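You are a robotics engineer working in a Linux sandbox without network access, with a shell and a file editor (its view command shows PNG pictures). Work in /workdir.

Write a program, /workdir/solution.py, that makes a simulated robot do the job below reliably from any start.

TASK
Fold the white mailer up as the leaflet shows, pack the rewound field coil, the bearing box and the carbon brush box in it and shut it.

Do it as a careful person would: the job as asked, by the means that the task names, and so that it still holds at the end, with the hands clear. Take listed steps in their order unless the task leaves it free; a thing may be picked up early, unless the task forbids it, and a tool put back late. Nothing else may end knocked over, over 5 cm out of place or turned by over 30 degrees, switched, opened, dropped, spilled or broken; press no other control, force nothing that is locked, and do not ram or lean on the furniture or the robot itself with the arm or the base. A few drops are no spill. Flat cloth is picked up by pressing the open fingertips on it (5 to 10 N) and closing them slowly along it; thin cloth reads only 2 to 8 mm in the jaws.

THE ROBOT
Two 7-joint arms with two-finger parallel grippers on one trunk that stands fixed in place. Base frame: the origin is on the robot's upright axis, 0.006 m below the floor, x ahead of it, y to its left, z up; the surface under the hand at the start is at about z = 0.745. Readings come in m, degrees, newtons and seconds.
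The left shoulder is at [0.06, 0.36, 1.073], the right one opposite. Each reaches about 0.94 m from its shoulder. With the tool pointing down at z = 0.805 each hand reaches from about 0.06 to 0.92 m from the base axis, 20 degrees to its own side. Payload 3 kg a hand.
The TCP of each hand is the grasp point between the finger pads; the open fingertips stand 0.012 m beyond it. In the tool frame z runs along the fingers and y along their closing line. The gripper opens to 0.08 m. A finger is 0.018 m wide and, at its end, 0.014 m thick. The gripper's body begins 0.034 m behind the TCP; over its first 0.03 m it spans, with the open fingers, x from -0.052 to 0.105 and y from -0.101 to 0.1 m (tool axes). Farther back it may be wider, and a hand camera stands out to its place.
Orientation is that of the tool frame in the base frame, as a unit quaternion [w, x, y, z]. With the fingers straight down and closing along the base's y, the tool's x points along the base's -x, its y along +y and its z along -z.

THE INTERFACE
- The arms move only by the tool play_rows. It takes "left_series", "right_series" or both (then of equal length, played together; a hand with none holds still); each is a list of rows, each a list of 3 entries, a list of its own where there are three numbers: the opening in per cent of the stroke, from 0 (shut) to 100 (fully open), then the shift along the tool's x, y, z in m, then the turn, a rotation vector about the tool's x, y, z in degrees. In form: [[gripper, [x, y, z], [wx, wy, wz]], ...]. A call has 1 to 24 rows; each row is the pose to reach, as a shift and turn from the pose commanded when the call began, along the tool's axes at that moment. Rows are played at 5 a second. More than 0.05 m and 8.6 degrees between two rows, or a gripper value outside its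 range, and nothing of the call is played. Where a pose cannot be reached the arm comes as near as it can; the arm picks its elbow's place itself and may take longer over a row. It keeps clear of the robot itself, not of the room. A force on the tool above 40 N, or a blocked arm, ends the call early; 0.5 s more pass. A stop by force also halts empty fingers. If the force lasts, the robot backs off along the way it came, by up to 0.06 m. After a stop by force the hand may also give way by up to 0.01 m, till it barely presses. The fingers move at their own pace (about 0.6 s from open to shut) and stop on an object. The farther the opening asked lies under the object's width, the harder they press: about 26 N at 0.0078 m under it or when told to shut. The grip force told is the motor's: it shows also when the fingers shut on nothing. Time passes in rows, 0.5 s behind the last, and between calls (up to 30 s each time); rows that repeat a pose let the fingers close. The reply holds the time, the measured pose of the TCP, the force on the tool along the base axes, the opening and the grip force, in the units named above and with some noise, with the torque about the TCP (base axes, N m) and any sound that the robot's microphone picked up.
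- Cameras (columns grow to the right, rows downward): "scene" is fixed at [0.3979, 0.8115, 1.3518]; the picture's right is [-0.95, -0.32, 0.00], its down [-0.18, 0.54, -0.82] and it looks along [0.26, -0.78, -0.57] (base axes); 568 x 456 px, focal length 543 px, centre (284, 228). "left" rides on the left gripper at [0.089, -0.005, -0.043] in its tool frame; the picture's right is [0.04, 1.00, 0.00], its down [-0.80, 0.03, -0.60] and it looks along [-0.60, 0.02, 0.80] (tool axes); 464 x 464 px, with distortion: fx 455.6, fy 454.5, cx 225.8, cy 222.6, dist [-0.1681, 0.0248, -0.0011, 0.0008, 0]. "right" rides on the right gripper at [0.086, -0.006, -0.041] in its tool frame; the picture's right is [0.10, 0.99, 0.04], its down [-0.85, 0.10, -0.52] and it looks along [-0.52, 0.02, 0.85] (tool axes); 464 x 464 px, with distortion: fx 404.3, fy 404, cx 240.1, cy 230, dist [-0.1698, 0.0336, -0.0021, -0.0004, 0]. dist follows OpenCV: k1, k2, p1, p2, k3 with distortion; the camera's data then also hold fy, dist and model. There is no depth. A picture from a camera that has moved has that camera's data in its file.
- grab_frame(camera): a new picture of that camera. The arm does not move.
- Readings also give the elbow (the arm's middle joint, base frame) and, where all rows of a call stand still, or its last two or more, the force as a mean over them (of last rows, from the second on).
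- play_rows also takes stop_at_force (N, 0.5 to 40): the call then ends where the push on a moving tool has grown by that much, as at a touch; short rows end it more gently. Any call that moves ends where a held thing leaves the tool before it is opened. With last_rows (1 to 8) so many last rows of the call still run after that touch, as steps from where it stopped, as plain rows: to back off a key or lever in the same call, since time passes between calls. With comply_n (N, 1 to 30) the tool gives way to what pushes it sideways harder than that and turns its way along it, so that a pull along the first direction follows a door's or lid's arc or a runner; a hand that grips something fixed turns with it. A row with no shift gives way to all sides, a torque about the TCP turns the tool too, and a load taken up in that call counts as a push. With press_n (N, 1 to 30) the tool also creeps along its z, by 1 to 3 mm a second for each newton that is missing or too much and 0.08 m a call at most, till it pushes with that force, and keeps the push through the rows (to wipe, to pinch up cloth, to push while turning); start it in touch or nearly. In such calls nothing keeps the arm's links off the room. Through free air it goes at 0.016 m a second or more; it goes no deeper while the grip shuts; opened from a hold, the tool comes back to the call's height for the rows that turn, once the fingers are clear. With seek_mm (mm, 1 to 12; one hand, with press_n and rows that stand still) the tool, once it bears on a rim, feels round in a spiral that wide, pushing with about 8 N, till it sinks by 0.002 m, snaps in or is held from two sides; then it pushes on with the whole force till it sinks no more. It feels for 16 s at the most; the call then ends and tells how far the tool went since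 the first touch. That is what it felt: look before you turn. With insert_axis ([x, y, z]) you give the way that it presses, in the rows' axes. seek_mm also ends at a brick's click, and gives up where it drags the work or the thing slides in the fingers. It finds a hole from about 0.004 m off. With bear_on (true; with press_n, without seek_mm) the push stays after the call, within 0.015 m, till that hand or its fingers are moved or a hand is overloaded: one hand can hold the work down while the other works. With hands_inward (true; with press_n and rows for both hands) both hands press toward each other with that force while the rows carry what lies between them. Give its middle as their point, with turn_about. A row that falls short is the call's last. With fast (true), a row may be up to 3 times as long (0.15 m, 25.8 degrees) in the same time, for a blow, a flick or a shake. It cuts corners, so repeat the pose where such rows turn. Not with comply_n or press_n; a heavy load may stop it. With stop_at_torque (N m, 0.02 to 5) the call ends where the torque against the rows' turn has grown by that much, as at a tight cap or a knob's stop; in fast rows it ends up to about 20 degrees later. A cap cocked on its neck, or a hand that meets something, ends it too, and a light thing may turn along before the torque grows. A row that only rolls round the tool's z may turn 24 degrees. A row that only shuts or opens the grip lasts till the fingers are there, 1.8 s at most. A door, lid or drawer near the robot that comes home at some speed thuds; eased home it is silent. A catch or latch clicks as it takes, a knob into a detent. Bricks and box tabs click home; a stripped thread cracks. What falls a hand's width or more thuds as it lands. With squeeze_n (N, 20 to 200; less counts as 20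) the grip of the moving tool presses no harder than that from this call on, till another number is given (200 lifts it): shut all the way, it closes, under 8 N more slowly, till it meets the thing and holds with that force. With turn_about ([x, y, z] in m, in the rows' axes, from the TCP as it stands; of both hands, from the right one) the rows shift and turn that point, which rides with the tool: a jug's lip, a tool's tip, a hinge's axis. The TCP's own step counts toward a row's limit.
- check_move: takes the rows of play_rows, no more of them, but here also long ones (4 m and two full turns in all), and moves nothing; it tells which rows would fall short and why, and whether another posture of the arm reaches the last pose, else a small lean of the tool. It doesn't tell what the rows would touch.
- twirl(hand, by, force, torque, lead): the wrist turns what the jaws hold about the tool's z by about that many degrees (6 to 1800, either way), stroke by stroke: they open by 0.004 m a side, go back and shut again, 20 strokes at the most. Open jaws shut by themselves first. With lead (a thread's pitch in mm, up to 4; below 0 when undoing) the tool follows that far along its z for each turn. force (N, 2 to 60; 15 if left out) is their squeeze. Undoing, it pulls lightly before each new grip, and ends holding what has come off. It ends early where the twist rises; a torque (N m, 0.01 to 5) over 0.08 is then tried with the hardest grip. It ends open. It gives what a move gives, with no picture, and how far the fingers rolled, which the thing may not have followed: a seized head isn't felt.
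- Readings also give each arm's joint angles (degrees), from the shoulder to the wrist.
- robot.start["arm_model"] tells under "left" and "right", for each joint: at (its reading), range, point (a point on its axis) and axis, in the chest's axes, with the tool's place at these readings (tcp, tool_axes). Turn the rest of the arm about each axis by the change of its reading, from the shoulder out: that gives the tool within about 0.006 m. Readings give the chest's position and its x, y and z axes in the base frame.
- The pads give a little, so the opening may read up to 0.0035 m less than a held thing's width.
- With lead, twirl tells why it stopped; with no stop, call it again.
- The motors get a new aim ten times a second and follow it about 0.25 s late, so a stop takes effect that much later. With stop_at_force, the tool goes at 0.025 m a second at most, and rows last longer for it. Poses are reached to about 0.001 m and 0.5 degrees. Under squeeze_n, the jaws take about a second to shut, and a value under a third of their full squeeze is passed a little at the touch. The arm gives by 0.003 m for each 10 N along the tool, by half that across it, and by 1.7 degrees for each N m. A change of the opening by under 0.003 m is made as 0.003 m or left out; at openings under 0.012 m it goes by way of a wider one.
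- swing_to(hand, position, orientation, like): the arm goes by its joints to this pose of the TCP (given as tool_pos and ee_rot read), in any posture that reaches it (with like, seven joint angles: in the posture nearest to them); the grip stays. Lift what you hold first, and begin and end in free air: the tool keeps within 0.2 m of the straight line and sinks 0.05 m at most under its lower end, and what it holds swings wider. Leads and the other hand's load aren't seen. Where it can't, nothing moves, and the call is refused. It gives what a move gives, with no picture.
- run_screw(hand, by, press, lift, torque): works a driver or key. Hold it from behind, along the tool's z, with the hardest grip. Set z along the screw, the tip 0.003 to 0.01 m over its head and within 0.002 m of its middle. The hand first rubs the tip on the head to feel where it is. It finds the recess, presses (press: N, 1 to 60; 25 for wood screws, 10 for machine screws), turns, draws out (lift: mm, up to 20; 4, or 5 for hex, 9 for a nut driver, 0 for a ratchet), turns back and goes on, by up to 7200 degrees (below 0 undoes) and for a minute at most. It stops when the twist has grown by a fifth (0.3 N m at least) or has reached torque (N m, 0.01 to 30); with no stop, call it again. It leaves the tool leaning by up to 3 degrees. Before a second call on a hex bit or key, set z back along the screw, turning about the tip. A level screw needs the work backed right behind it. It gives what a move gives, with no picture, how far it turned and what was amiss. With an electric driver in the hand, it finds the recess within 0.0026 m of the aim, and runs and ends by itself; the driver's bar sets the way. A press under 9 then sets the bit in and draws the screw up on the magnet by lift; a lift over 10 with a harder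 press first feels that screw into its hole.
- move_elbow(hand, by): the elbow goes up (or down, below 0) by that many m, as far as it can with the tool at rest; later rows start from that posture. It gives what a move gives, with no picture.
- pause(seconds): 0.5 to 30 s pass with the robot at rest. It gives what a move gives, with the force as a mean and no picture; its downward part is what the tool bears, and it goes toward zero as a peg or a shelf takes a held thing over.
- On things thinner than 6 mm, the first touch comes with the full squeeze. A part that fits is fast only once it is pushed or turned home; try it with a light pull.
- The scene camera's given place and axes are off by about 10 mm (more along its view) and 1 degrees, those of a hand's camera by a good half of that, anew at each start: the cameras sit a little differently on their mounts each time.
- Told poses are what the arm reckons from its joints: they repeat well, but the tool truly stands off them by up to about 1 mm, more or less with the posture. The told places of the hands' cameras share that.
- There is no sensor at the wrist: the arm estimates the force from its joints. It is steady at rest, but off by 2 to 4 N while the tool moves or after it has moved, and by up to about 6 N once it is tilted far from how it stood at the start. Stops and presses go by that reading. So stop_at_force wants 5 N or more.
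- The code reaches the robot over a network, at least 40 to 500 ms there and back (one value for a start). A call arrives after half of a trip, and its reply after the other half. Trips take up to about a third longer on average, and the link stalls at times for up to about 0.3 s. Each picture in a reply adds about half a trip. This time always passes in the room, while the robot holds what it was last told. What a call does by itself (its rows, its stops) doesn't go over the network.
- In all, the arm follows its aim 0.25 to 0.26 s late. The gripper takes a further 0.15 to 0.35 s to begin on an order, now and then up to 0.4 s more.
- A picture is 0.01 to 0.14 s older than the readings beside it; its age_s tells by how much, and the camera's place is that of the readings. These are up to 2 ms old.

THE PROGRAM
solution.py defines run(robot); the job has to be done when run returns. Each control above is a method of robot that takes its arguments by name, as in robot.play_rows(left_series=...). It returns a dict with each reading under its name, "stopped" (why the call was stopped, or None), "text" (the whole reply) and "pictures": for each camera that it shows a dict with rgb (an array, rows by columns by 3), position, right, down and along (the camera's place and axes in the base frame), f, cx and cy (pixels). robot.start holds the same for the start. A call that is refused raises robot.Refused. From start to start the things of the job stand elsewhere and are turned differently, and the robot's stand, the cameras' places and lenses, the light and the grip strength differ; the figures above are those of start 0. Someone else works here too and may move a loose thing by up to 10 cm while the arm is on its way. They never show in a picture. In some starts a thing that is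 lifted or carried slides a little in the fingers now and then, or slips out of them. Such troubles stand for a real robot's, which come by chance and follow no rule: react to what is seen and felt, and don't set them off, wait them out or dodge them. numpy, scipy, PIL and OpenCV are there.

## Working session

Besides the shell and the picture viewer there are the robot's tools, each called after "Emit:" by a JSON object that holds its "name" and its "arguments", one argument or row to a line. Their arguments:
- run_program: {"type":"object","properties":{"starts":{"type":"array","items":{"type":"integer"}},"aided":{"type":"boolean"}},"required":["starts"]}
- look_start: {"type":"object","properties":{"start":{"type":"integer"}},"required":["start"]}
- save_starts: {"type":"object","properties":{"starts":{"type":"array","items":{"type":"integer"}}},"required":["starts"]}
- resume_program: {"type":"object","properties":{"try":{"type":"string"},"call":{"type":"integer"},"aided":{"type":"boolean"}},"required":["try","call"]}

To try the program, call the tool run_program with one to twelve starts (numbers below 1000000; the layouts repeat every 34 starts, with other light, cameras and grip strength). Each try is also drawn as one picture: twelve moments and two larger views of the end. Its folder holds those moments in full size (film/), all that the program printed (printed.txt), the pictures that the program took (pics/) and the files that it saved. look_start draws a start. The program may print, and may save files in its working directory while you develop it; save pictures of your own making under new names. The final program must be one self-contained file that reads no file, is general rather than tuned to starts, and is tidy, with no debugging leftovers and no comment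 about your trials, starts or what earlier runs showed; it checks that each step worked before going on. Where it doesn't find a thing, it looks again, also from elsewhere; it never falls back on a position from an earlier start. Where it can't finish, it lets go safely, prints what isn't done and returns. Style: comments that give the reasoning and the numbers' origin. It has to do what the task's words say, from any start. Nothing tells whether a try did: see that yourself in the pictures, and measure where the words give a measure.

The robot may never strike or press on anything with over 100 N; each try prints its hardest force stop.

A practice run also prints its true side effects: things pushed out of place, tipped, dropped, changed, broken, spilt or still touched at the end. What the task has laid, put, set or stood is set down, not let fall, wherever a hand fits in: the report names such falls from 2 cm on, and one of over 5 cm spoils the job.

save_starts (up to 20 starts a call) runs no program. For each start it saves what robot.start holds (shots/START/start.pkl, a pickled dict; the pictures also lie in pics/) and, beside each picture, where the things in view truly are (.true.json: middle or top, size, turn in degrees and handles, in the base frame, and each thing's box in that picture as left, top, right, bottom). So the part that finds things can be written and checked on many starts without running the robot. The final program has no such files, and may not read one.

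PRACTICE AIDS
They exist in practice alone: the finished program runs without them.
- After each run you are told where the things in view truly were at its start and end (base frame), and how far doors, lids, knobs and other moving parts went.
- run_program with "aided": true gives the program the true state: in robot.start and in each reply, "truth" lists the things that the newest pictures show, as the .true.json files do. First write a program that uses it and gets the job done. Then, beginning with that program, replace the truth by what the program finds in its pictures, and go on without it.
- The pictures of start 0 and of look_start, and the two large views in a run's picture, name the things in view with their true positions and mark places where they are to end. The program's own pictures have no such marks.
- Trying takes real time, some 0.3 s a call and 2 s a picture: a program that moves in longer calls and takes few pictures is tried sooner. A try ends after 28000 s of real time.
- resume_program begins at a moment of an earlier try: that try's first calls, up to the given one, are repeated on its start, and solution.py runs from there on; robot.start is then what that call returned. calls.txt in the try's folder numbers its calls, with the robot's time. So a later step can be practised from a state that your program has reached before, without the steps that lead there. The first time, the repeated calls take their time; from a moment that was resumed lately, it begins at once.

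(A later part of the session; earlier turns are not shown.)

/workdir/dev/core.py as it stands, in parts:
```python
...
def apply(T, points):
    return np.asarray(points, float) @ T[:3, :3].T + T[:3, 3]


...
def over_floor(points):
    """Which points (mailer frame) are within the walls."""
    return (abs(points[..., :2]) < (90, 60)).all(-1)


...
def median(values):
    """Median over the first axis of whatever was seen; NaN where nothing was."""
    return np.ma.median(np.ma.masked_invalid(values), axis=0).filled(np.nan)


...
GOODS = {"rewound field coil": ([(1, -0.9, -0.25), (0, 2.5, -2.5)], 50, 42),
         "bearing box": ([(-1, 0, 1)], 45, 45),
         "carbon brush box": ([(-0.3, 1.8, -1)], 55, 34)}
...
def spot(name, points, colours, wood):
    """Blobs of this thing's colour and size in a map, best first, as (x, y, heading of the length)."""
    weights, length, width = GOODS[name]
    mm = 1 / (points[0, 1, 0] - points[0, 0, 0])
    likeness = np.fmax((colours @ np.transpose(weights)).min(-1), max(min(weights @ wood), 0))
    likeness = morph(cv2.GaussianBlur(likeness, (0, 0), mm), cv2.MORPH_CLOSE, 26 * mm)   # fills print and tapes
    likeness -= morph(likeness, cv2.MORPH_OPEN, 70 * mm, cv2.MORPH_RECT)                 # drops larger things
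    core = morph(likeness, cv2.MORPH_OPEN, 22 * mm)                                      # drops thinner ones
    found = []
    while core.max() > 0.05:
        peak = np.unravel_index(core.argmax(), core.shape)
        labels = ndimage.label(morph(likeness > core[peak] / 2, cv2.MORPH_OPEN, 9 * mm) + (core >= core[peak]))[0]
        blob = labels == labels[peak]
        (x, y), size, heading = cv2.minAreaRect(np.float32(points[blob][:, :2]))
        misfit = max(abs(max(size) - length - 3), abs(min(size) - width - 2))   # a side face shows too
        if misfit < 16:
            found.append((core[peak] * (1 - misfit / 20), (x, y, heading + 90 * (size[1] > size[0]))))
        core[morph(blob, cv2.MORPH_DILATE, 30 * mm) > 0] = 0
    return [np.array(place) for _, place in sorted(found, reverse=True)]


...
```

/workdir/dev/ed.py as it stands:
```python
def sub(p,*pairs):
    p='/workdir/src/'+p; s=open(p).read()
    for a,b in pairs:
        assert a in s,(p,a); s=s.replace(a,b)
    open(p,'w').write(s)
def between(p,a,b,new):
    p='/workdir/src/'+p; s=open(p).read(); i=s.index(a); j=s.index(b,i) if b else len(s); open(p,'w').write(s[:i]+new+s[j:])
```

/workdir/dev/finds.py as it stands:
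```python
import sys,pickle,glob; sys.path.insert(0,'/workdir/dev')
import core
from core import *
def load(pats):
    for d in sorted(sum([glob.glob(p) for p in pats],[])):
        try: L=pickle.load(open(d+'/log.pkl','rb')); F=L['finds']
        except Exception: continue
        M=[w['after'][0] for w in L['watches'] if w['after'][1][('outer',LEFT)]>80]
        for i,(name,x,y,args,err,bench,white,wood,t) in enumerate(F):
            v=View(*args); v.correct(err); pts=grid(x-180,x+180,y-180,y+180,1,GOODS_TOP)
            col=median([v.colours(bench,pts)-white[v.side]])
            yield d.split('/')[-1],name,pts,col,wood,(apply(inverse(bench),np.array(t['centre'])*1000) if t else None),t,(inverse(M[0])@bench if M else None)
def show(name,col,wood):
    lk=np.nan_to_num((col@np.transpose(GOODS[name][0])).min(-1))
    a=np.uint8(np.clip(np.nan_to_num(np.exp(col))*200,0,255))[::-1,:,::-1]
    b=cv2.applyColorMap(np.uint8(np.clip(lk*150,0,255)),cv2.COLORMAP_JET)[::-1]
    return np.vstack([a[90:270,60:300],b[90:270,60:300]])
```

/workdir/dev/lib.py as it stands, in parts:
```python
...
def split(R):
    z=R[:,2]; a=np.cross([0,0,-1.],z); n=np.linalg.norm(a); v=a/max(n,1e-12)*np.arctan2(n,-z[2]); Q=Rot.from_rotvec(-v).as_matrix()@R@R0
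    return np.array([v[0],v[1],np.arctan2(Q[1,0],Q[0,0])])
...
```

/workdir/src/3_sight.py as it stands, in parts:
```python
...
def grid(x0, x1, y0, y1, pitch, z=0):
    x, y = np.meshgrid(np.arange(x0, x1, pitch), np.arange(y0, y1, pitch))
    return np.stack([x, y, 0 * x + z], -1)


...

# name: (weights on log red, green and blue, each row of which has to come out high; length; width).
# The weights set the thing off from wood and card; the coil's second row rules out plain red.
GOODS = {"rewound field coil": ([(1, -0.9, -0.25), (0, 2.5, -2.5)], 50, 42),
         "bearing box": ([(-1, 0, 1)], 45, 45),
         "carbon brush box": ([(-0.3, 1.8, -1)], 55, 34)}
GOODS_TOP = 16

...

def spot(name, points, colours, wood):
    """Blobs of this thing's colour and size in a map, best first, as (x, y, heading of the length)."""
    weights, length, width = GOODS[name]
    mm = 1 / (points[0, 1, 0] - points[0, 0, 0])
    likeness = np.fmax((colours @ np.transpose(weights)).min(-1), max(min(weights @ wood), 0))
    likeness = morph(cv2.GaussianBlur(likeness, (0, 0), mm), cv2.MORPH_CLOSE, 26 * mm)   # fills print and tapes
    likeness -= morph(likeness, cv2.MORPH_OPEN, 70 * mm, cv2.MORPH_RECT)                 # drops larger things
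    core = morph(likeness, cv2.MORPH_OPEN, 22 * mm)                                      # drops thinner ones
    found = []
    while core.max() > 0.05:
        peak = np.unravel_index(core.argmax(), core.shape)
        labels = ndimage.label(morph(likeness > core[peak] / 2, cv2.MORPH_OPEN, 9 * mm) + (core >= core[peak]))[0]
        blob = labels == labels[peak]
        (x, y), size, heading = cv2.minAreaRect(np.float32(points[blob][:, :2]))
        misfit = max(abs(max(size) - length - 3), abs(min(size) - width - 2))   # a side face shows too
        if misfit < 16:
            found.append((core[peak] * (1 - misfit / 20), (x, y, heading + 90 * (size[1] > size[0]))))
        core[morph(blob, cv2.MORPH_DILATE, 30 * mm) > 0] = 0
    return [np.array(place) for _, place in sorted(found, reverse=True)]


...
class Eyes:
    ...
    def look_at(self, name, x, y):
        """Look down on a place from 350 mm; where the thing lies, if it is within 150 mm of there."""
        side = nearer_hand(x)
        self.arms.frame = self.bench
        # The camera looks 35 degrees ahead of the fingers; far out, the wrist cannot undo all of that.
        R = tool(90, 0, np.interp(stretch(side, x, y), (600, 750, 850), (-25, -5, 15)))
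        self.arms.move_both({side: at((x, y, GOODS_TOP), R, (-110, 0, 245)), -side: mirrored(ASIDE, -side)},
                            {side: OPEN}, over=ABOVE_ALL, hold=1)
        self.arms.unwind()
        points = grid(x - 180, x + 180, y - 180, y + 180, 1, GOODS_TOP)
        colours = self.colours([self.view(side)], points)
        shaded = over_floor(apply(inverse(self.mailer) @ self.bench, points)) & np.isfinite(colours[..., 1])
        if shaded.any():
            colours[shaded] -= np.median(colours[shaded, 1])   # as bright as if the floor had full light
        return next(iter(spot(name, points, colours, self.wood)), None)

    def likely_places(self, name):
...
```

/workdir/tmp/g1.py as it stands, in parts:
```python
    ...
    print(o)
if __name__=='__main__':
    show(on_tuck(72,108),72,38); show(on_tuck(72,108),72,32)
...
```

View /workdir/tmp/a.png

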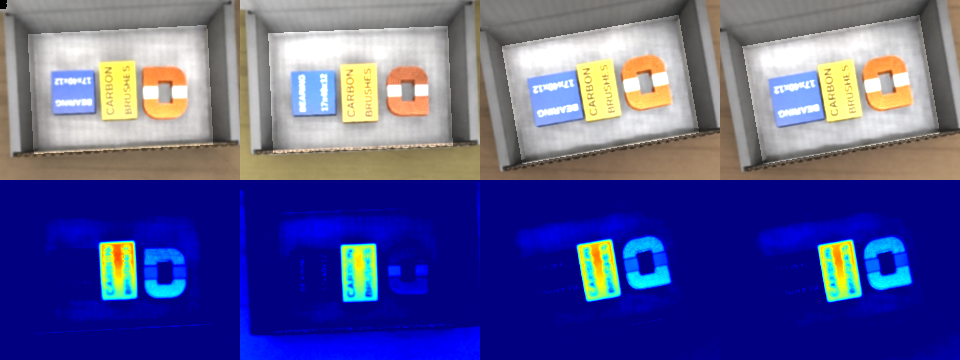

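```bash
cd /workdir && cat > tmp/t.py <<'E'
import sys; sys.path.insert(0,'/workdir/dev')
from finds import *
import inspect, multiprocessing as mp
src=inspect.getsource(core.spot)
def variant(th):
    g=dict(vars(core)); exec(src.replace('core[peak] / 2',f'core[peak] * {th}'),g); return g['spot']
V={th:variant(th) for th in (0.3,0.4,0.5,0.6,0.7)}
W={'old':[(-0.3,1.8,-1)],'new':[(-0.3,1.8,-1),(-1.5,3,-1.5)],'new2':[(-0.3,1.8,-1),(-2,3.5,-1.5)]}
def one(folder):
    res=[]
    for d,name,pts,col,wood,p,t,B in load([folder]):
        if p is None: continue
        inbox=False
        if B is not None:
            sh=over_floor(apply(B,pts))&np.isfinite(col[...,1]); inbox=bool(over_floor(apply(B,p))) and len(res)>0
            if sh.any(): col[sh]-=np.median(col[sh,1])
        near=np.linalg.norm(p[:2]-pts[180,180,:2])<120
        for w in (W if 'brush' in name else ['old']):
            if 'brush' in name: GOODS[name]=(W[w],55,34)
            for th,f in V.items():
                r=f(name,pts,col,wood)[:1]
                ok='ok' if r and np.linalg.norm(r[0][:2]-p[:2])<6 else ('false' if r else ('miss' if near else 'none'))
                res.append((name.split()[1],inbox,w,th,ok,d))
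    return res
if __name__=='__main__':
    F=[d for d in sorted(glob.glob('runs/0[89]*')) if d[5:8]>='087']
    R=sum(mp.Pool(6).map(one,F),[])
    from collections import Counter,defaultdict
    C=defaultdict(Counter); bad=defaultdict(set)
    for *k,ok,d in R:
        C[tuple(k)][ok]+=1
        if ok in('false','miss'): bad[tuple(k)].add(d[:3]+'/'+d[9:]+ok[0])
    for k in sorted(C): print(k,dict(C[k]),sorted(bad[k])[:6])
E
nproc; time python3 tmp/t.py
```

```text
2
('box', False, 'old', 0.3) {'ok': 75} []
('box', False, 'old', 0.4) {'ok': 75} []
('box', False, 'old', 0.5) {'ok': 75} []
('box', False, 'old', 0.6) {'ok': 75} []
('box', False, 'old', 0.7) {'ok': 75} []
('box', True, 'old', 0.3) {'ok': 35} []
('box', True, 'old', 0.4) {'ok': 35} []
('box', True, 'old', 0.5) {'ok': 35} []
('box', True, 'old', 0.6) {'ok': 35} []
('box', True, 'old', 0.7) {'ok': 35} []
('brush', False, 'new', 0.3) {'ok': 74} []
('brush', False, 'new', 0.4) {'ok': 74} []
('brush', False, 'new', 0.5) {'ok': 74} []
('brush', False, 'new', 0.6) {'ok': 74} []
('brush', False, 'new', 0.7) {'ok': 74} []
('brush', False, 'new2', 0.3) {'ok': 74} []
('brush', False, 'new2', 0.4) {'ok': 74} []
('brush', False, 'new2', 0.5) {'ok': 74} []
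('brush', False, 'new2', 0.6) {'ok': 74} []
('brush', False, 'new2', 0.7) {'ok': 74} []
('brush', False, 'old', 0.3) {'ok': 74} []
('brush', False, 'old', 0.4) {'ok': 74} []
('brush', False, 'old', 0.5) {'ok': 74} []
('brush', False, 'old', 0.6) {'ok': 74} []
('brush', False, 'old', 0.7) {'ok': 74} []
('brush', True, 'new', 0.3) {'ok': 39, 'none': 17, 'miss': 19, 'false': 2} ['096/53m', '097/70f', '097/72f', '097/72m']
('brush', True, 'new', 0.4) {'ok': 57, 'none': 17, 'miss': 1, 'false': 2} ['096/53m', '097/70f', '097/72f']
('brush', True, 'new', 0.5) {'ok': 57, 'none': 18, 'miss': 1, 'false': 1} ['096/53m', '097/70f']
('brush', True, 'new', 0.6) {'ok': 57, 'none': 18, 'miss': 1, 'false': 1} ['096/53m', '097/70f']
('brush', True, 'new', 0.7) {'ok': 53, 'none': 18, 'miss': 3, 'false': 3} ['087/20m', '087/21m', '088/34f', '088/35m', '096/53f', '097/70f']
('brush', True, 'new2', 0.3) {'ok': 57, 'none': 18, 'miss': 1, 'false': 1} ['096/53m', '097/72f']
('brush', True, 'new2', 0.4) {'ok': 57, 'none': 18, 'miss': 1, 'false': 1} ['096/53m', '097/72f']
('brush', True, 'new2', 0.5) {'ok': 57, 'none': 19, 'miss': 1} ['096/53m']
('brush', True, 'new2', 0.6) {'ok': 56, 'none': 19, 'false': 1, 'miss': 1} ['088/34f', '088/35m']
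('brush', True, 'new2', 0.7) {'ok': 56, 'none': 19, 'miss': 2} ['087/20m']
('brush', True, 'old', 0.3) {'miss': 26, 'none': 20, 'ok': 31} ['087/20m', '088/35m', '094/46m', '096/53m', '096/55m', '097/69m']
('brush', True, 'old', 0.4) {'ok': 33, 'none': 19, 'miss': 24, 'false': 1} ['088/35m', '094/46m', '096/53m', '096/55m', '097/69m', '097/70f']
('brush', True, 'old', 0.5) {'ok': 37, 'none': 19, 'miss': 20, 'false': 1} ['096/53m', '097/70f', '097/70m', '097/72m']
('brush', True, 'old', 0.6) {'ok': 56, 'none': 16, 'miss': 1, 'false': 4} ['096/53m', '097/70f', '097/72f']
('brush', True, 'old', 0.7) {'ok': 56, 'none': 15, 'miss': 1, 'false': 5} ['096/53m', '097/70f', '097/72f']
('field', False, 'old', 0.3) {'ok': 77, 'false': 2} ['087/51f', '096/52f']
('field', False, 'old', 0.4) {'ok': 77, 'false': 2} ['087/51f', '096/52f']
('field', False, 'old', 0.5) {'ok': 77, 'false': 2} ['087/51f', '096/52f']
('field', False, 'old', 0.6) {'ok': 77, 'false': 2} ['087/51f', '096/52f']
('field', False, 'old', 0.7) {'ok': 77, 'false': 2} ['087/51f', '096/52f']
('field', True, 'old', 0.3) {'ok': 35} []
('field', True, 'old', 0.4) {'ok': 35} []
('field', True, 'old', 0.5) {'ok': 35} []
('field', True, 'old', 0.6) {'ok': 35} []
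('field', True, 'old', 0.7) {'ok': 35} []
real	1m5.851s
user	1m48.780s
sys	0m4.100s
```

```bash
cd /workdir && cat > tmp/t2.py <<'E'
import sys; sys.path.insert(0,'/workdir/dev')
from finds import *
ims=[]
GOODS['carbon brush box']=([(-0.3,1.8,-1),(-1.5,3,-1.5)],55,34)
for d,name,pts,col,wood,p,t,B in load(['runs/096_start53','runs/097_start70','runs/087_start51','runs/096_start52']):
    sh=over_floor(apply(B,pts))&np.isfinite(col[...,1])
    if sh.any(): col[sh]-=np.median(col[sh,1])
    r=spot(name,pts,col,wood)[:1]
    if not(r and np.linalg.norm(r[0][:2]-p[:2])<6) and (r or np.linalg.norm(p[:2]-pts[180,180,:2])<120):
        print(d,name,r,p,pts[180,180],t.get('size'))
        lk=np.nan_to_num((col@np.transpose(GOODS[name][0])).min(-1))
        a=np.uint8(np.clip(np.nan_to_num(np.exp(col))*200,0,255))[::-1,:,::-1]
        b=cv2.applyColorMap(np.uint8(np.clip(lk*150,0,255)),cv2.COLORMAP_JET)[::-1]
        ims.append(np.vstack([a,b]))
cv2.imwrite('/workdir/tmp/a.png',np.hstack(ims))
E
python3 tmp/t2.py; grep "== .* look" runs/096_start53/out.txt runs/097_start70/out.txt runs/087_start51/out.txt runs/096_start52/out.txt | cut -c6-
```

```text
087_start51 rewound field coil [array([316.31710815, 518.47241211, 120.96375656])] [319.  524.    8.4] [313.99362183 517.17828369  16.        ] [0.048, 0.04, 0.017]
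096_start52 rewound field coil [array([-301.,  532.,   90.])] [-295.          529.            8.74592149] [-405.5  685.    16. ] [0.052, 0.044, 0.017]
096_start53 carbon brush box [] [-11.  502.   12.1] [ -8.03015239 504.74827184  16.        ] [0.053, 0.033, 0.019]
097_start70 carbon brush box [array([ 45.71347046, 474.3140564 ,  90.        ])] [ -5.         478.          12.12797597] [206.71347185 477.8140514   16.        ] [0.057, 0.035, 0.018]
096_start53/out.txt:== 16 look field 228,485,85 err -3,-2,1d
096_start53/out.txt:== 29 look box 267,748,130 err -2,-4,1d
096_start53/out.txt:== 42 look brush -206,630,151 err 0,-2,1d
096_start53/out.txt:== 254 look field 414,503,90 err -2,-2,0d
096_start53/out.txt:== 268 look field 34,508,98 err 1,-1,0d
096_start53/out.txt:== 270 look box 326,746,90 err -1,-4,1d
096_start53/out.txt:== 284 look box -58,497,8 err 1,-2,0d
096_start53/out.txt:== 286 look brush -349,666,90 err 2,-1,0d
096_start53/out.txt:== 300 look brush None
096_start53/out.txt:== 302 look brush -15,502,90 err -4,0,-8d
097_start70/out.txt:== 16 look field -430,595,12 err 1,-2,0d
097_start70/out.txt:== 18 look box 153,652,67 err -3,-3,-0d
097_start70/out.txt:== 31 look brush 302,467,19 err -2,-2,-1d
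097_start70/out.txt:== 244 look field -431,595,13 err 0,-2,1d
097_start70/out.txt:== 258 look field 40,476,92 err 0,0,-1d
097_start70/out.txt:== 260 look box 327,686,90 err -2,-3,0d
097_start70/out.txt:== 272 look box 281,660,90 err -1,-2,1d
097_start70/out.txt:== 286 look box -50,476,2 err 0,-1,0d
097_start70/out.txt:== 288 look brush 416,476,90 err -1,-2,0d
097_start70/out.txt:== 301 look brush None
097_start70/out.txt:== 303 look brush 45,475,90 err 50,-3,-3d
087_start51/out.txt:== 16 look field 316,518,121 err -3,-6,1d
087_start51/out.txt:== 29 look box 188,696,74 err -3,-5,0d
087_start51/out.txt:== 42 look brush -349,679,168 err 0,-3,-0d
087_start51/out.txt:== 237 look field 414,519,90 err -2,-2,-1d
087_start51/out.txt:== 251 look field 39,507,93 err -1,0,0d
087_start51/out.txt:== 253 look box 328,742,90 err -2,-2,0d
087_start51/out.txt:== 267 look box -53,506,2 err 0,0,-1d
087_start51/out.txt:== 269 look brush -349,680,168 err 0,-2,-0d
087_start51/out.txt:== 281 look brush -411,659,163 err 1,-1,-1d
087_start51/out.txt:== 295 look brush -6,507,93 err 0,1,0d
096_start52/out.txt:== 16 look field -374,670,66 err -1,-1,2d
096_start52/out.txt:== 29 look box 116,440,90 err -1,-2,-3d
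096_start52/out.txt:== 42 look brush 170,635,171 err -2,-2,-1d
096_start52/out.txt:== 254 look field -406,685,90 err -1,0,1d
096_start52/out.txt:== 269 look field -301,532,90 err -6,3,-1d
096_start52/out.txt:== 282 look field 40,499,90 err -1,0,-2d
096_start52/out.txt:== 284 look box 418,456,90 err 0,-2,0d
096_start52/out.txt:== 298 look box -53,502,180 err 0,2,-2d
096_start52/out.txt:== 300 look brush 330,692,90 err -1,-2,0d
096_start52/out.txt:== 314 look brush -5,504,92 err 0,2,0d
```

View /workdir/tmp/a.png

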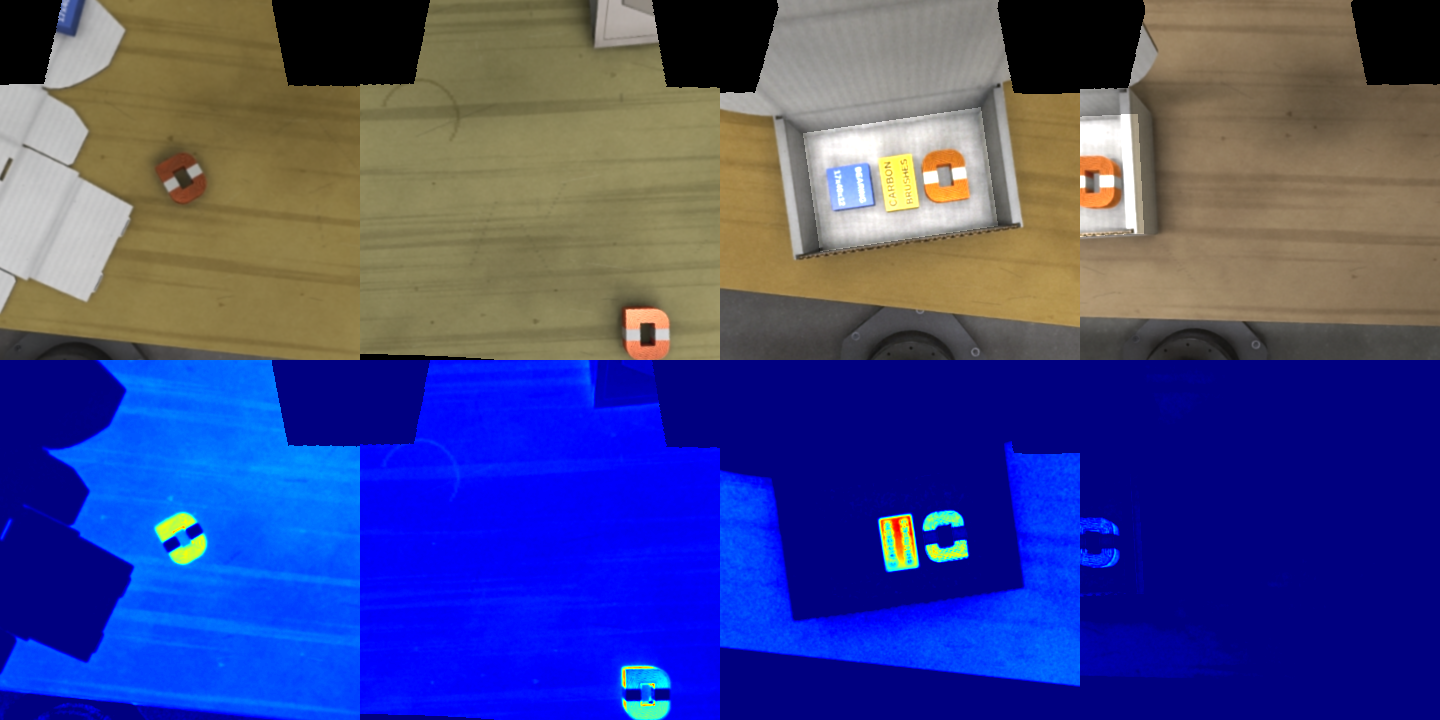

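```bash
cd /workdir && cat > tmp/t3.py <<'E'
import sys; sys.path.insert(0,'/workdir/dev')
from finds import *
from collections import defaultdict
D=defaultdict(list); cache=[]
for d,name,pts,col,wood,p,t,B in load([d for d in sorted(glob.glob('runs/0[89]*')) if d[5:8]>='087']):
    if p is None: continue
    inbox=False
    if B is not None:
        sh=over_floor(apply(B,pts))&np.isfinite(col[...,1]); inbox=bool(over_floor(apply(B,p)))
        if sh.any(): col[sh]-=np.median(col[sh,1])
    cache.append((d,name,pts[180,180],np.float16(col),wood,p,inbox))
    r=np.linalg.norm(pts[...,:2]-p[:2],axis=-1); m=(r<(20 if 'coil' in name else 15))&np.isfinite(col[...,1])
    if m.sum()<300: continue
    c=col[m]; s=abs(c[:,0]-c[:,2]); c=np.median(c[s>np.median(s)],0)
    D[name,inbox].append((*c,c[0]-c[1],c[1]-c[2],(np.array(GOODS[name][0])@c).min()-max(min(GOODS[name][0]@wood),0))); D['wood',0].append((*wood,wood[0]-wood[1],wood[1]-wood[2],0))
pickle.dump(cache,open('tmp/finds.pkl','wb'))
for k in sorted(D): print(k,len(D[k])); print(np.round(np.percentile(D[k],[0,5,50,95,100],axis=0),2))
E
python3 tmp/t3.py
```

```text
('bearing box', False) 75
[[-1.58 -1.03 -0.5  -0.65 -0.79  0.64]
 [-1.55 -0.98 -0.44 -0.59 -0.74  0.8 ]
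 [-1.2  -0.83 -0.25 -0.38 -0.56  0.94]
 [-0.99 -0.65 -0.05 -0.26 -0.46  1.21]
 [-0.55 -0.32  0.14 -0.22 -0.41  1.39]]
('bearing box', True) 35
[[-0.69 -0.4   0.16 -0.47 -0.67  0.7 ]
 [-0.64 -0.35  0.19 -0.41 -0.61  0.74]
 [-0.49 -0.19  0.35 -0.28 -0.53  0.83]
 [-0.33 -0.06  0.47 -0.21 -0.44  0.95]
 [-0.28 -0.03  0.63 -0.2  -0.42  0.98]]
('carbon brush box', False) 74
[[-0.21 -0.34 -2.33  0.05  0.78  0.44]
 [-0.18 -0.29 -1.76  0.07  0.81  0.5 ]
 [ 0.   -0.14 -1.21  0.13  1.07  0.82]
 [ 0.15  0.01 -0.92  0.23  1.54  1.37]
 [ 0.18  0.09 -0.82  0.24  2.06  1.71]]
('carbon brush box', True) 58
[[ 0.09 -0.13 -1.06  0.07  0.65  0.46]
 [ 0.47  0.35 -0.8   0.09  0.7   0.61]
 [ 0.62  0.48 -0.46  0.12  0.95  1.15]
 [ 0.74  0.58 -0.25  0.21  1.19  1.29]
 [ 0.78  0.69 -0.18  0.24  1.47  1.51]]
('rewound field coil', False) 79
[[-0.73 -1.3  -2.15  0.44  0.28  0.33]
 [-0.67 -1.27 -2.01  0.47  0.31  0.4 ]
 [-0.47 -1.06 -1.61  0.58  0.57  0.53]
 [-0.24 -0.79 -1.29  0.67  0.95  0.68]
 [ 0.17 -0.42 -0.78  0.7   0.99  0.7 ]]
('rewound field coil', True) 35
[[-0.11 -0.69 -1.6   0.44  0.28  0.26]
 [-0.06 -0.62 -1.21  0.48  0.31  0.32]
 [ 0.13 -0.44 -0.99  0.57  0.54  0.44]
 [ 0.31 -0.25 -0.69  0.66  0.76  0.57]
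 [ 0.34 -0.14 -0.62  0.71  1.12  0.59]]
('wood', 0) 356
[[-0.53 -0.65 -1.27  0.06  0.15  0.  ]
 [-0.42 -0.59 -1.13  0.09  0.16  0.  ]
 [-0.28 -0.45 -0.84  0.18  0.4   0.  ]
 [-0.06 -0.28 -0.52  0.29  0.6   0.  ]
 [ 0.02 -0.21 -0.46  0.32  0.62  0.  ]]
```

```bash
cd /workdir && python3 - <<'E'
import sys; sys.path.insert(0,'dev')
from ed import *
sub('3_sight.py',
('''# name: (weights on log red, green and blue, each row of which has to come out high; length; width).
# The weights set the thing off from wood and card; the coil's second row rules out plain red.
GOODS = {"rewound field coil": ([(1, -0.9, -0.25), (0, 2.5, -2.5)], 50, 42),
         "bearing box": ([(-1, 0, 1)], 45, 45),
         "carbon brush box": ([(-0.3, 1.8, -1)], 55, 34)}
''','''# name: (rows of weights on log red, green, blue and 1, each of which has to come out high; length;
# width).  The first row sets the thing off from wood and card.  The coil's second row rules out
# plain red; the yellow box's rules out copper, whose red exceeds its green by 0.45 and more.
GOODS = {"rewound field coil": ([(1, -0.9, -0.25, 0), (0, 2.5, -2.5, 0)], 50, 42),
         "bearing box": ([(-1, 0, 1, 0)], 45, 45),
         "carbon brush box": ([(-0.3, 1.8, -1, 0), (-10, 10, 0, 3.6)], 55, 34)}
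'''),
('''    weights, length, width = GOODS[name]
    mm = 1 / (points[0, 1, 0] - points[0, 0, 0])
    likeness = np.fmax((colours @ np.transpose(weights)).min(-1), max(min(weights @ wood), 0))
''','''    rows, length, width = GOODS[name]
    *weights, constants = np.transpose(rows)
    mm = 1 / (points[0, 1, 0] - points[0, 0, 0])
    likeness = np.fmax((colours @ weights + constants).min(-1), max(min(wood @ weights + constants), 0))
'''))
E
./build; cat > tmp/t4.py <<'E'
import sys; sys.path.insert(0,'/workdir/dev')
from finds import *
import inspect
from collections import defaultdict
g=dict(vars(core)); exec(inspect.getsource(core.spot).replace('[np.array(place) for _, place in sorted(found, reverse=True)]','sorted(found,reverse=True)').replace('heading + 90 * (size[1] > size[0]))','heading + 90 * (size[1] > size[0])),core[peak],misfit'),g)
T=defaultdict(list); Fa=defaultdict(list)
for d,name,c,col,wood,p,inbox in pickle.load(open('tmp/finds.pkl','rb')):
    pts=grid(c[0]-180,c[0]+181,c[1]-180,c[1]+181,1,16)[:col.shape[0],:col.shape[1]]
    R=g['spot'](name,pts,np.float32(col),wood); got=False
    for s,pl,pk,mf in R:
        if np.linalg.norm(pl[:2]-p[:2])<10: T[name].append((s,pk,mf)); got=True
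        else: Fa[name].append((round(s,2),round(float(pk),2),round(mf),d[:3]+'/'+d[9:],np.round(pl[:2]).tolist()))
    if not got and np.linalg.norm(c[:2]-p[:2])<140: print('miss',d,name,p,c)
for n in T: print(n,len(T[n])); print(np.round(np.percentile(T[n],[0,2,50,98,100],axis=0),2)); print(sorted(Fa[n],reverse=True)[:8])
E
python3 tmp/t4.py
```

```text
rewound field coil 114
[[0.2  0.3  0.36]
 [0.25 0.34 0.56]
 [0.42 0.51 3.  ]
 [0.64 0.69 6.26]
 [0.67 0.71 7.81]]
[(np.float32(0.09), 0.18, 10, '094/47', [212.0, 599.0]), (np.float32(0.09), 0.14, 7, '094/48', [406.0, 648.0]), (np.float32(0.06), 0.15, 13, '097/68', [158.0, 706.0]), (np.float32(0.06), 0.09, 7, '087/20', [198.0, 591.0]), (np.float32(0.06), 0.08, 5, '096/54', [200.0, 590.0]), (np.float32(0.05), 0.13, 13, '094/49', [306.0, 584.0]), (np.float32(0.05), 0.07, 6, '087/20', [407.0, 592.0]), (np.float32(0.04), 0.06, 9, '096/54', [407.0, 592.0])]
bearing box 110
[[0.52 0.65 0.  ]
 [0.53 0.72 0.6 ]
 [0.72 0.88 4.  ]
 [0.99 1.18 7.  ]
 [1.25 1.29 7.  ]]
[(np.float32(0.03), 0.05, 9, '088/43', [59.0, 323.0])]
carbon brush box 131
[[0.24 0.34 0.  ]
 [0.26 0.37 0.46]
 [0.63 0.79 4.  ]
 [1.11 1.31 7.47]
 [1.39 1.48 8.  ]]
[(np.float32(0.05), 0.1, 9, '088/41', [166.0, 465.0]), (np.float32(0.04), 0.06, 5, '096/55', [56.0, 532.0]), (np.float32(0.03), 0.05, 9, '096/55', [60.0, 462.0]), (np.float32(0.03), 0.05, 8, '094/49', [467.0, 439.0]), (np.float32(0.01), 0.06, 15, '088/41', [171.0, 623.0])]
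```

```bash
cd /workdir && python3 - <<'E'
import sys; sys.path.insert(0,'dev')
from ed import *
sub('3_sight.py',
('def spot(name, points, colours, wood):','def spot(name, points, colours, wood, faintest=0.05):'),
('while core.max() > 0.05:','while core.max() > faintest:'),
('''        return next(iter(spot(name, points, colours, self.wood)), None)
''','''        # From this near the goods stand out by 0.3 and more, grain and shadows by half of that.
        return next(iter(spot(name, points, colours, self.wood, 0.2)), None)
'''))
E
./build; cat full; ./full; cat src/1_base.py src/2_arms.py
```

```text
#!/bin/bash
cat > /workdir/solution.py <<F
import sys; sys.path.insert(0,'/workdir/dev')
import core, aid
def run(robot):
    aid.S.cheat=${1:-True}
    aid.guarded(lambda:core.run(robot))
F
/workdir/build
"""Fold the white roll-end mailer, pack the three motor spares in it and shut it.

Units are mm, degrees and newtons.  Two frames are used, both with z = 0 on the bench top:
the bench frame (x to the robot's right, y ahead) and the mailer frame (origin in the middle of
the mailer's floor, x along it, y toward the lid).  A `side` is +1 for right and -1 for left and
names a hand as well as the half of the mailer on which that hand works.
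"""
import re
from contextlib import suppress
from functools import partial

import cv2
import numpy as np
from scipy import ndimage
from scipy.optimize import least_squares
from scipy.spatial.transform import Rotation

LEFT, RIGHT = SIDES = (-1, 1)
NAME = {LEFT: "left", RIGHT: "right"}
TIP = 12.0        # the fingertips stand this far beyond the TCP
OPEN = 80.0       # the jaws' stroke
STIFFNESS = 2.6   # N for each mm that a fingertip is commanded into something rigid


class Setback(Exception):
    """A step did not come out as planned."""


class Obstructed(Setback):
    """A finger found no room beside the thing that it was to take."""


# ---------------------------------------------------------------- geometry

def turn(axis, degrees):
    axis = np.eye(3)["xyz".index(axis)] if isinstance(axis, str) else np.asarray(axis, float)
    return cv2.Rodrigues(axis * np.radians(degrees))[0]


def turn_vector(R):
    return np.degrees(Rotation.from_matrix(R).as_rotvec())


def pose(p=(0, 0, 0), R=np.eye(3)):
    T = np.eye(4)
    T[:3, :3], T[:3, 3] = R, p
    return T


def flat_pose(x, y, yaw):
    return pose((x, y, 0), turn("z", yaw))


def yaw_of(T):
    return turn_vector(T[:3, :3])[2]


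def inverse(T):
    return pose(-T[:3, :3].T @ T[:3, 3], T[:3, :3].T)


def apply(T, points):
    return np.asarray(points, float) @ T[:3, :3].T + T[:3, 3]


def about(point, axis, degrees):
    """The turn about a line through a point."""
    R = turn(axis, degrees)
    return pose(point - R @ point, R)


def shifted(T, x=0, y=0, z=0):
    return pose((x, y, z)) @ T


def mirrored(T, side):
    """A pose written for the right hand, carried over to the hand of `side`."""
    return np.diag([side, 1, 1, 1.0]) @ T @ np.diag([1, side, 1, 1.0])


def cos_sin(degrees):
    return np.array([np.cos(np.radians(degrees)), np.sin(np.radians(degrees))])


def wrapped(degrees, period=360):
    return (degrees + period / 2) % period - period / 2


def fractions(count):
    return np.arange(1, count + 1) / count


def tool(camera, inward=0, ahead=0):
    """Orientation of the right hand.

    With the fingers down, its camera points outward (camera = 0), to the robot (90) or inward
    (180).  Then the fingers are swung inward, and then ahead, by so many degrees.
    """
    return turn("x", ahead) @ turn("y", inward) @ turn("z", -camera) @ np.diag([1.0, -1, -1])


def at(place, R, point=(0, 0, TIP)):
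    """The pose with orientation R that brings a point of the tool to a place."""
    return pose(np.asarray(place, float) - R @ point, R)


def tip_corners(width):
    """Outer corners of the fingertips: a finger is 18 wide and 14 thick."""
    return np.array([[x, y, TIP] for x in (-9, 9) for y in (-14 - width / 2, 14 + width / 2)])


def resting(place, R, normal=(0, 0, 1), corners=tip_corners(0)):
    """The pose in which the corners' middle is over `place` and the lowest of them on its plane."""
    middle = corners.mean(0)
    return at(place - np.asarray(normal) * ((corners - middle) @ R.T @ normal).min(), R, middle)


def poking(place, R, normal, corners=tip_corners(0)):
    """The pose in which whichever corner leads toward a surface touches it at `place`."""
    height = corners @ R.T @ normal
    weight = np.exp((height.min() - height) / 1.5)   # hands over smoothly from corner to corner
    corner = weight @ corners / weight.sum()
    return at(place + np.asarray(normal) * (R @ corner @ normal - height.min()), R, corner)


def blend(A, B, t):
    """A pose between two (base frame).  Lean and twist are blended apart, so that the camera never
    turns through "away from the robot", where the last joint's range ends."""
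    upright = np.diag([-1.0, 1, -1])

    def lean_and_twist(R):
        axis = np.array([R[1, 2], -R[0, 2], 0])
        sine = np.linalg.norm(axis)
        lean = axis / max(sine, 1e-12) * np.arctan2(sine, -R[2, 2])
        Q = cv2.Rodrigues(-lean)[0] @ R @ upright
        return np.array([lean[0], lean[1], np.degrees(np.arctan2(Q[1, 0], Q[0, 0]))])

    x, y, twist = (1 - t) * lean_and_twist(A[:3, :3]) + t * lean_and_twist(B[:3, :3])
    R = cv2.Rodrigues(np.array([x, y, 0]))[0] @ turn("z", twist) @ upright
    return pose((1 - t) * A[:3, 3] + t * B[:3, 3], R)


# ---------------------------------------------------------------- the mailer's die cut

CARD = 3.0   # thickness; the creases bend about the card's middle


def die_cut():
    """panel: (parent, a point of its crease, the crease's axis, outline), as measured on the flat
    blank.  Every crease is at 0 degrees when flat and at 90 in the finished box."""
    def other_half(points):
        return [(-x, y) for x, y in points[::-1]]

    ear = [(94.7, 64.5), (148, 64.5), (151, 67.7), (151, 106.5), (126.5, 120), (94.7, 122)]
    wing = [(87, 126.5), (96, 128), (104, 132), (113, 139), (122, 148.5), (131, 161), (141, 176.6),
            (141, 217.7), (87, 237)]
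    tuck = [(83, 244), (83, 279), (81.3, 287.3), (76.6, 294.2), (69.7, 298.9), (61.4, 300.5)]
    panels = {}
    for name, parent, y, half in (("floor", None, 0, [(98, -61.5), (98, 61.5)]),
                                  ("front", "floor", -61.5, [(95, -124), (95, -61.5)]),
                                  ("back", "floor", 61.5, [(95, 61.5), (95, 124)]),
                                  ("lid", "back", 124, [(87, 124), (87, 244)]),
                                  ("tuck", "lid", 244, tuck)):
        panels[name] = (parent, (0, y, CARD / 2), (np.sign(y), 0, 0), np.array(half + other_half(half)))
    for side in SIDES:
        for name, parent, x, outline in (
                ("front ear", "front", 94.7, [(x, -y) for x, y in ear[::-1]]),
                ("back ear", "back", 94.7, ear),
                ("wing", "lid", 87, wing),
                ("outer", "floor", 98, [(98, -63), (161.5, -63), (161.5, 63), (98, 63)]),
                ("top", ("outer", side), 161.5, [(161.5, -59), (168.3, -59), (168.3, 59), (161.5, 59)]),
                ("inner", ("top", side), 168.3, [(168.3, -59), (228.5, -55.8), (228.5, 55.8), (168.3, 59)])):
            outline = outline if side == RIGHT else other_half(outline)
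            panels[name, side] = (parent, (side * x, 0, CARD / 2), (0, -side, 0), np.array(outline))
    return panels


def outward_normals(outline):
    sides = np.roll(outline, -1, axis=0) - outline
    return sides[:, ::-1] * (1, -1) / np.linalg.norm(sides, axis=1, keepdims=True)


def outline_points():
    """Every 8 mm round each flat panel: the panel's number, a point, the way along and the way out."""
    rows = []
    for number, (_, _, _, outline) in enumerate(PANELS.values()):
        for a, b, (x, y) in zip(outline, np.roll(outline, -1, axis=0), outward_normals(outline)):
            count = round(np.linalg.norm(b - a) / 8)
            rows += [(number, (*(a + (b - a) * (i + 0.5) / count), CARD / 2), (-y, x, 0), (x, y, 0))
                     for i in range(count)]
    return [np.array(column) for column in zip(*rows)]


PANELS = die_cut()
OUTLINE = outline_points()
FRONT_CREASE = np.array(PANELS["front"][1])
LID_CREASE = np.array([0, 61.5, 64.0])   # with the back wall upright
BLANK_MIDDLE = np.array([0, 58.0, 0])    # of the smallest circle (radius 258) round the flat blank


def over_floor(points):
    """Which points (mailer frame) are within the walls."""
    return (abs(points[..., :2]) < (90, 60)).all(-1)


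def panel_frames(angles):
    """For each panel, the motion from the flat blank to its place with these crease angles."""
    frames = {"floor": np.eye(4)}
    for name, (parent, point, axis, _) in PANELS.items():
        if parent:
            frames[name] = frames[parent] @ about(np.array(point), axis, angles.get(name, 0))
    return frames


# ---------------------------------------------------------------- moving the arms

BENCH = pose((0, 0, 745), turn("z", -90))   # the bench frame, at the told height
ABOVE_ALL = 285                             # a hand at this height clears the upright lid
ASIDE = pose((420, 400, 330), tool(90))     # where an idle hand waits, in the bench frame


class Arms:
    """Plays paths, given in `frame`, and keeps track of what the hands were last told."""

    def __init__(self, robot):
        self.robot = robot
        self.reading = robot.start
        self.frame = np.eye(4)
        self.told = {side: self.measured(side) for side in SIDES}
        self.width = {side: min(self.opening(side), OPEN) for side in SIDES}
        self.clicked = False
        self.busy = RIGHT   # the hand that moved last

    def measured(self, side):
        w, x, y, z = self.reading[NAME[side] + "_ee_rot"]
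        return pose(1000 * np.array(self.reading[NAME[side] + "_tool_pos"]),
                    Rotation.from_quat([x, y, z, w]).as_matrix())

    def opening(self, side):
        return 1000 * self.reading[NAME[side] + "_gripper_width"]

    def force(self, side):
        key = NAME[side] + "_mean force"
        return self.frame[:3, :3].T @ self.reading.get(key, self.reading[NAME[side] + "_wrist_force"])

    def here(self, side):
        return inverse(self.frame) @ self.told[side]

    def height(self, side):
        """How high the lowest corner of the fingertips really is."""
        return apply(inverse(self.frame) @ self.measured(side), tip_corners(self.opening(side)))[:, 2].min()

    def call(self, control, **arguments):
        try:
            reply = getattr(self.robot, control)(**arguments)
        except self.robot.Refused as refusal:
            raise Setback(f"refused: {refusal}") from None
        if "left_tool_pos" in reply:
            self.reading = reply
        self.clicked |= "click" in str(reply.get("heard", ""))
        return reply

    def move(self, side, path=None, width=None, **how):
        return self.move_both({side: path}, {side: width}, **how)

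    def nudge(self, side, x=0, y=0, z=0, width=None, **how):
        return self.move(side, shifted(self.here(side), x, y, z), width, **how)

    def jaws(self, side, width, **how):
        self.move(side, None, width, hold=2, **how)

    def move_both(self, paths, widths=None, step=20, hold=0, over=None, **options):
        """Go through the poses in `paths` (side: a pose or a list) with the openings in `widths`,
        `step` mm a row at most, and stay for `hold` rows.  With `over`, the way to the first pose
        leads up to that height, across and down.  True if an asked-for touch ended the move."""
        stations = {}
        for side, path in paths.items():
            self.busy = side
            path = self.here(side) if path is None else path
            path = path if isinstance(path, list) else [path]
            if over:
                path = [shifted(T, z=max(over - T[2, 3], 0)) for T in (self.here(side), path[0])] + path
            width = (widths or {}).get(side)
            if not isinstance(width, list):
                self.width[side] = self.width[side] if width is None else width
                width = [self.width[side]] * len(path)
            stations[side] = [(self.told[side], self.width[side])]
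            stations[side] += [(self.frame @ T, w) for T, w in zip(path, width)]
        rows = {side: [] for side in stations}
        for i in range(max(map(len, stations.values())) - 1):
            legs = {side: (s[min(i, len(s) - 1)], s[min(i + 1, len(s) - 1)]) for side, s in stations.items()}
            count = max(self.rows_needed(a[0], b[0], 40 if over and i < 3 else step) for a, b in legs.values())
            for side, ((A, wa), (B, wb)) in legs.items():
                rows[side] += [(blend(A, B, t), wa + (wb - wa) * t) for t in fractions(count)]
        return self.play({side: r + r[-1:] * hold for side, r in rows.items()}, options)

    @staticmethod
    def rows_needed(A, B, step):
        turns = [blend(A, B, t)[:3, :3] for t in np.linspace(0, 1, 5)]
        degrees = 4 * max(np.linalg.norm(turn_vector(a.T @ b)) for a, b in zip(turns, turns[1:]))
        # 8 degrees a row keeps under the limit of 8.6.
        return max(1, int(np.ceil(max(np.linalg.norm(B[:3, 3] - A[:3, 3]) / step, degrees / 8) - 1e-6)))

    def play(self, rows, options):
        while any(rows.values()):
            series = {}
            for side, r in rows.items():
                steps = [(inverse(self.told[side]) @ T, w) for T, w in r[:24]]
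                series[NAME[side] + "_series"] = [
                    [float(np.clip(100 * w / OPEN, 0, 100)), (D[:3, 3] / 1000).tolist(),
                     turn_vector(D[:3, :3]).tolist()] for D, w in steps]
            reply = self.call("play_rows", **series, **options)
            stop = reply["stopped"] or next((key for key in reply if "out of reach" in key), "")
            row = re.search(r"row (\d+)", stop)
            played = int(row.group(1)) if row else 24
            for side, r in rows.items():
                self.told[side], self.width[side] = r[:played][-1]
            rows = {side: r[played:] for side, r in rows.items()}
            if not stop:
                continue
            # After any stop the robot takes both hands' measured poses as the commanded ones.
            meant, self.told = self.told, {side: self.measured(side) for side in SIDES}
            empty = any(self.opening(side) < 1 for side in SIDES if NAME[side] + " hand" in stop)
            if "held thing left" in stop and not empty:
                # Card that gives way between the jaws sets this off too.  Go on, with both hands
                # back at their aims; whoever holds something checks the opening afterwards.
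                remaining = max(map(len, rows.values()))
                count = max(self.rows_needed(self.told[side], meant[side], 20) for side in SIDES)
                for side in SIDES:
                    back = [(blend(self.told[side], meant[side], t), self.width[side]) for t in fractions(count)]
                    rows[side] = back + (rows.get(side) or back[-1:] * remaining)
            elif "stop_at_force" in options and ("as was asked" in stop or "force on the tool" in stop):
                return True
            else:
                raise Setback(stop)
        return False

    def swing(self, side, T):
        """Go to a pose (base frame) by the joints, ending with the elbow over the shoulder."""
        joints = self.reading[NAME[side] + "_joint angles"]
        x, y, z, w = Rotation.from_matrix(T[:3, :3]).as_quat().tolist()
        like = [wrapped(joints[0] + joints[2]), 0, 0, joints[3], 0, 45, joints[6]]
        with suppress(Setback):
            self.call("swing_to", hand=NAME[side], position=(T[:3, 3] / 1000).tolist(),
                      orientation=[w, x, y, z], like=[float(angle) for angle in like])
            self.told = {side: self.measured(side) for side in SIDES}

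    def unwind(self):
        """Over many moves an arm's first and third joint wind up against each other, till it is in
        its own way.  This undoes that; the hands have to be in free air."""
        for side in SIDES:
            if abs(self.reading[NAME[side] + "_joint angles"][2]) > 30:
                self.swing(side, self.told[side])

    def let_go(self):
        """Open the hands, draw them back along their fingers and put them aside.  The one that was
        at work goes first, while the other one still holds the mailer down."""
        for side in (self.busy, -self.busy):
            with suppress(Setback):
                self.move(side, hold=1, squeeze_n=200)
                if self.opening(side) > 1:   # empty fingers stay shut, or they might catch an edge beside them
                    self.jaws(side, min(self.opening(side) + 35, OPEN))
            with suppress(Setback):
                lifted = shifted(self.here(side), z=15)
                self.move(side, [lifted, lifted @ pose((0, 0, -70))], step=10)
            try:
                self.move(side, inverse(self.frame) @ BENCH @ mirrored(ASIDE, side), over=ABOVE_ALL)
            except Setback:
                self.swing(side, BENCH @ mirrored(ASIDE, side))
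        self.unwind()

    def feel_down(self, side, depth, step):
        """Lower the hand till it touches; the height of its fingertips then, or None."""
        lowest = self.here(side)[2, 3] - depth
        while self.here(side)[2, 3] > lowest + 1:
            self.nudge(side, z=lowest - self.here(side)[2, 3], step=step, stop_at_force=5)
            # The force reading alone is too rough; a real touch also keeps the hand from going on.
            height = self.height(side)
            self.nudge(side, z=-2.5, hold=1)
            if self.height(side) > height - 1.2:
                height = self.height(side)
                self.nudge(side, z=2.5)
                return height
        return None

    def bear_down(self, side, newtons, steps=8):
        """Shift the hand up or down, 3 mm a step at most, till it reads this upward force.
        Returns how far it has risen."""
        start = self.here(side)[2, 3]
        for _ in range(steps):
            missing = newtons - self.force(side)[2]
            if abs(missing) > 2:
                self.nudge(side, z=-np.clip(missing / STIFFNESS, -3, 3), hold=2)
        return self.here(side)[2, 3] - start
```

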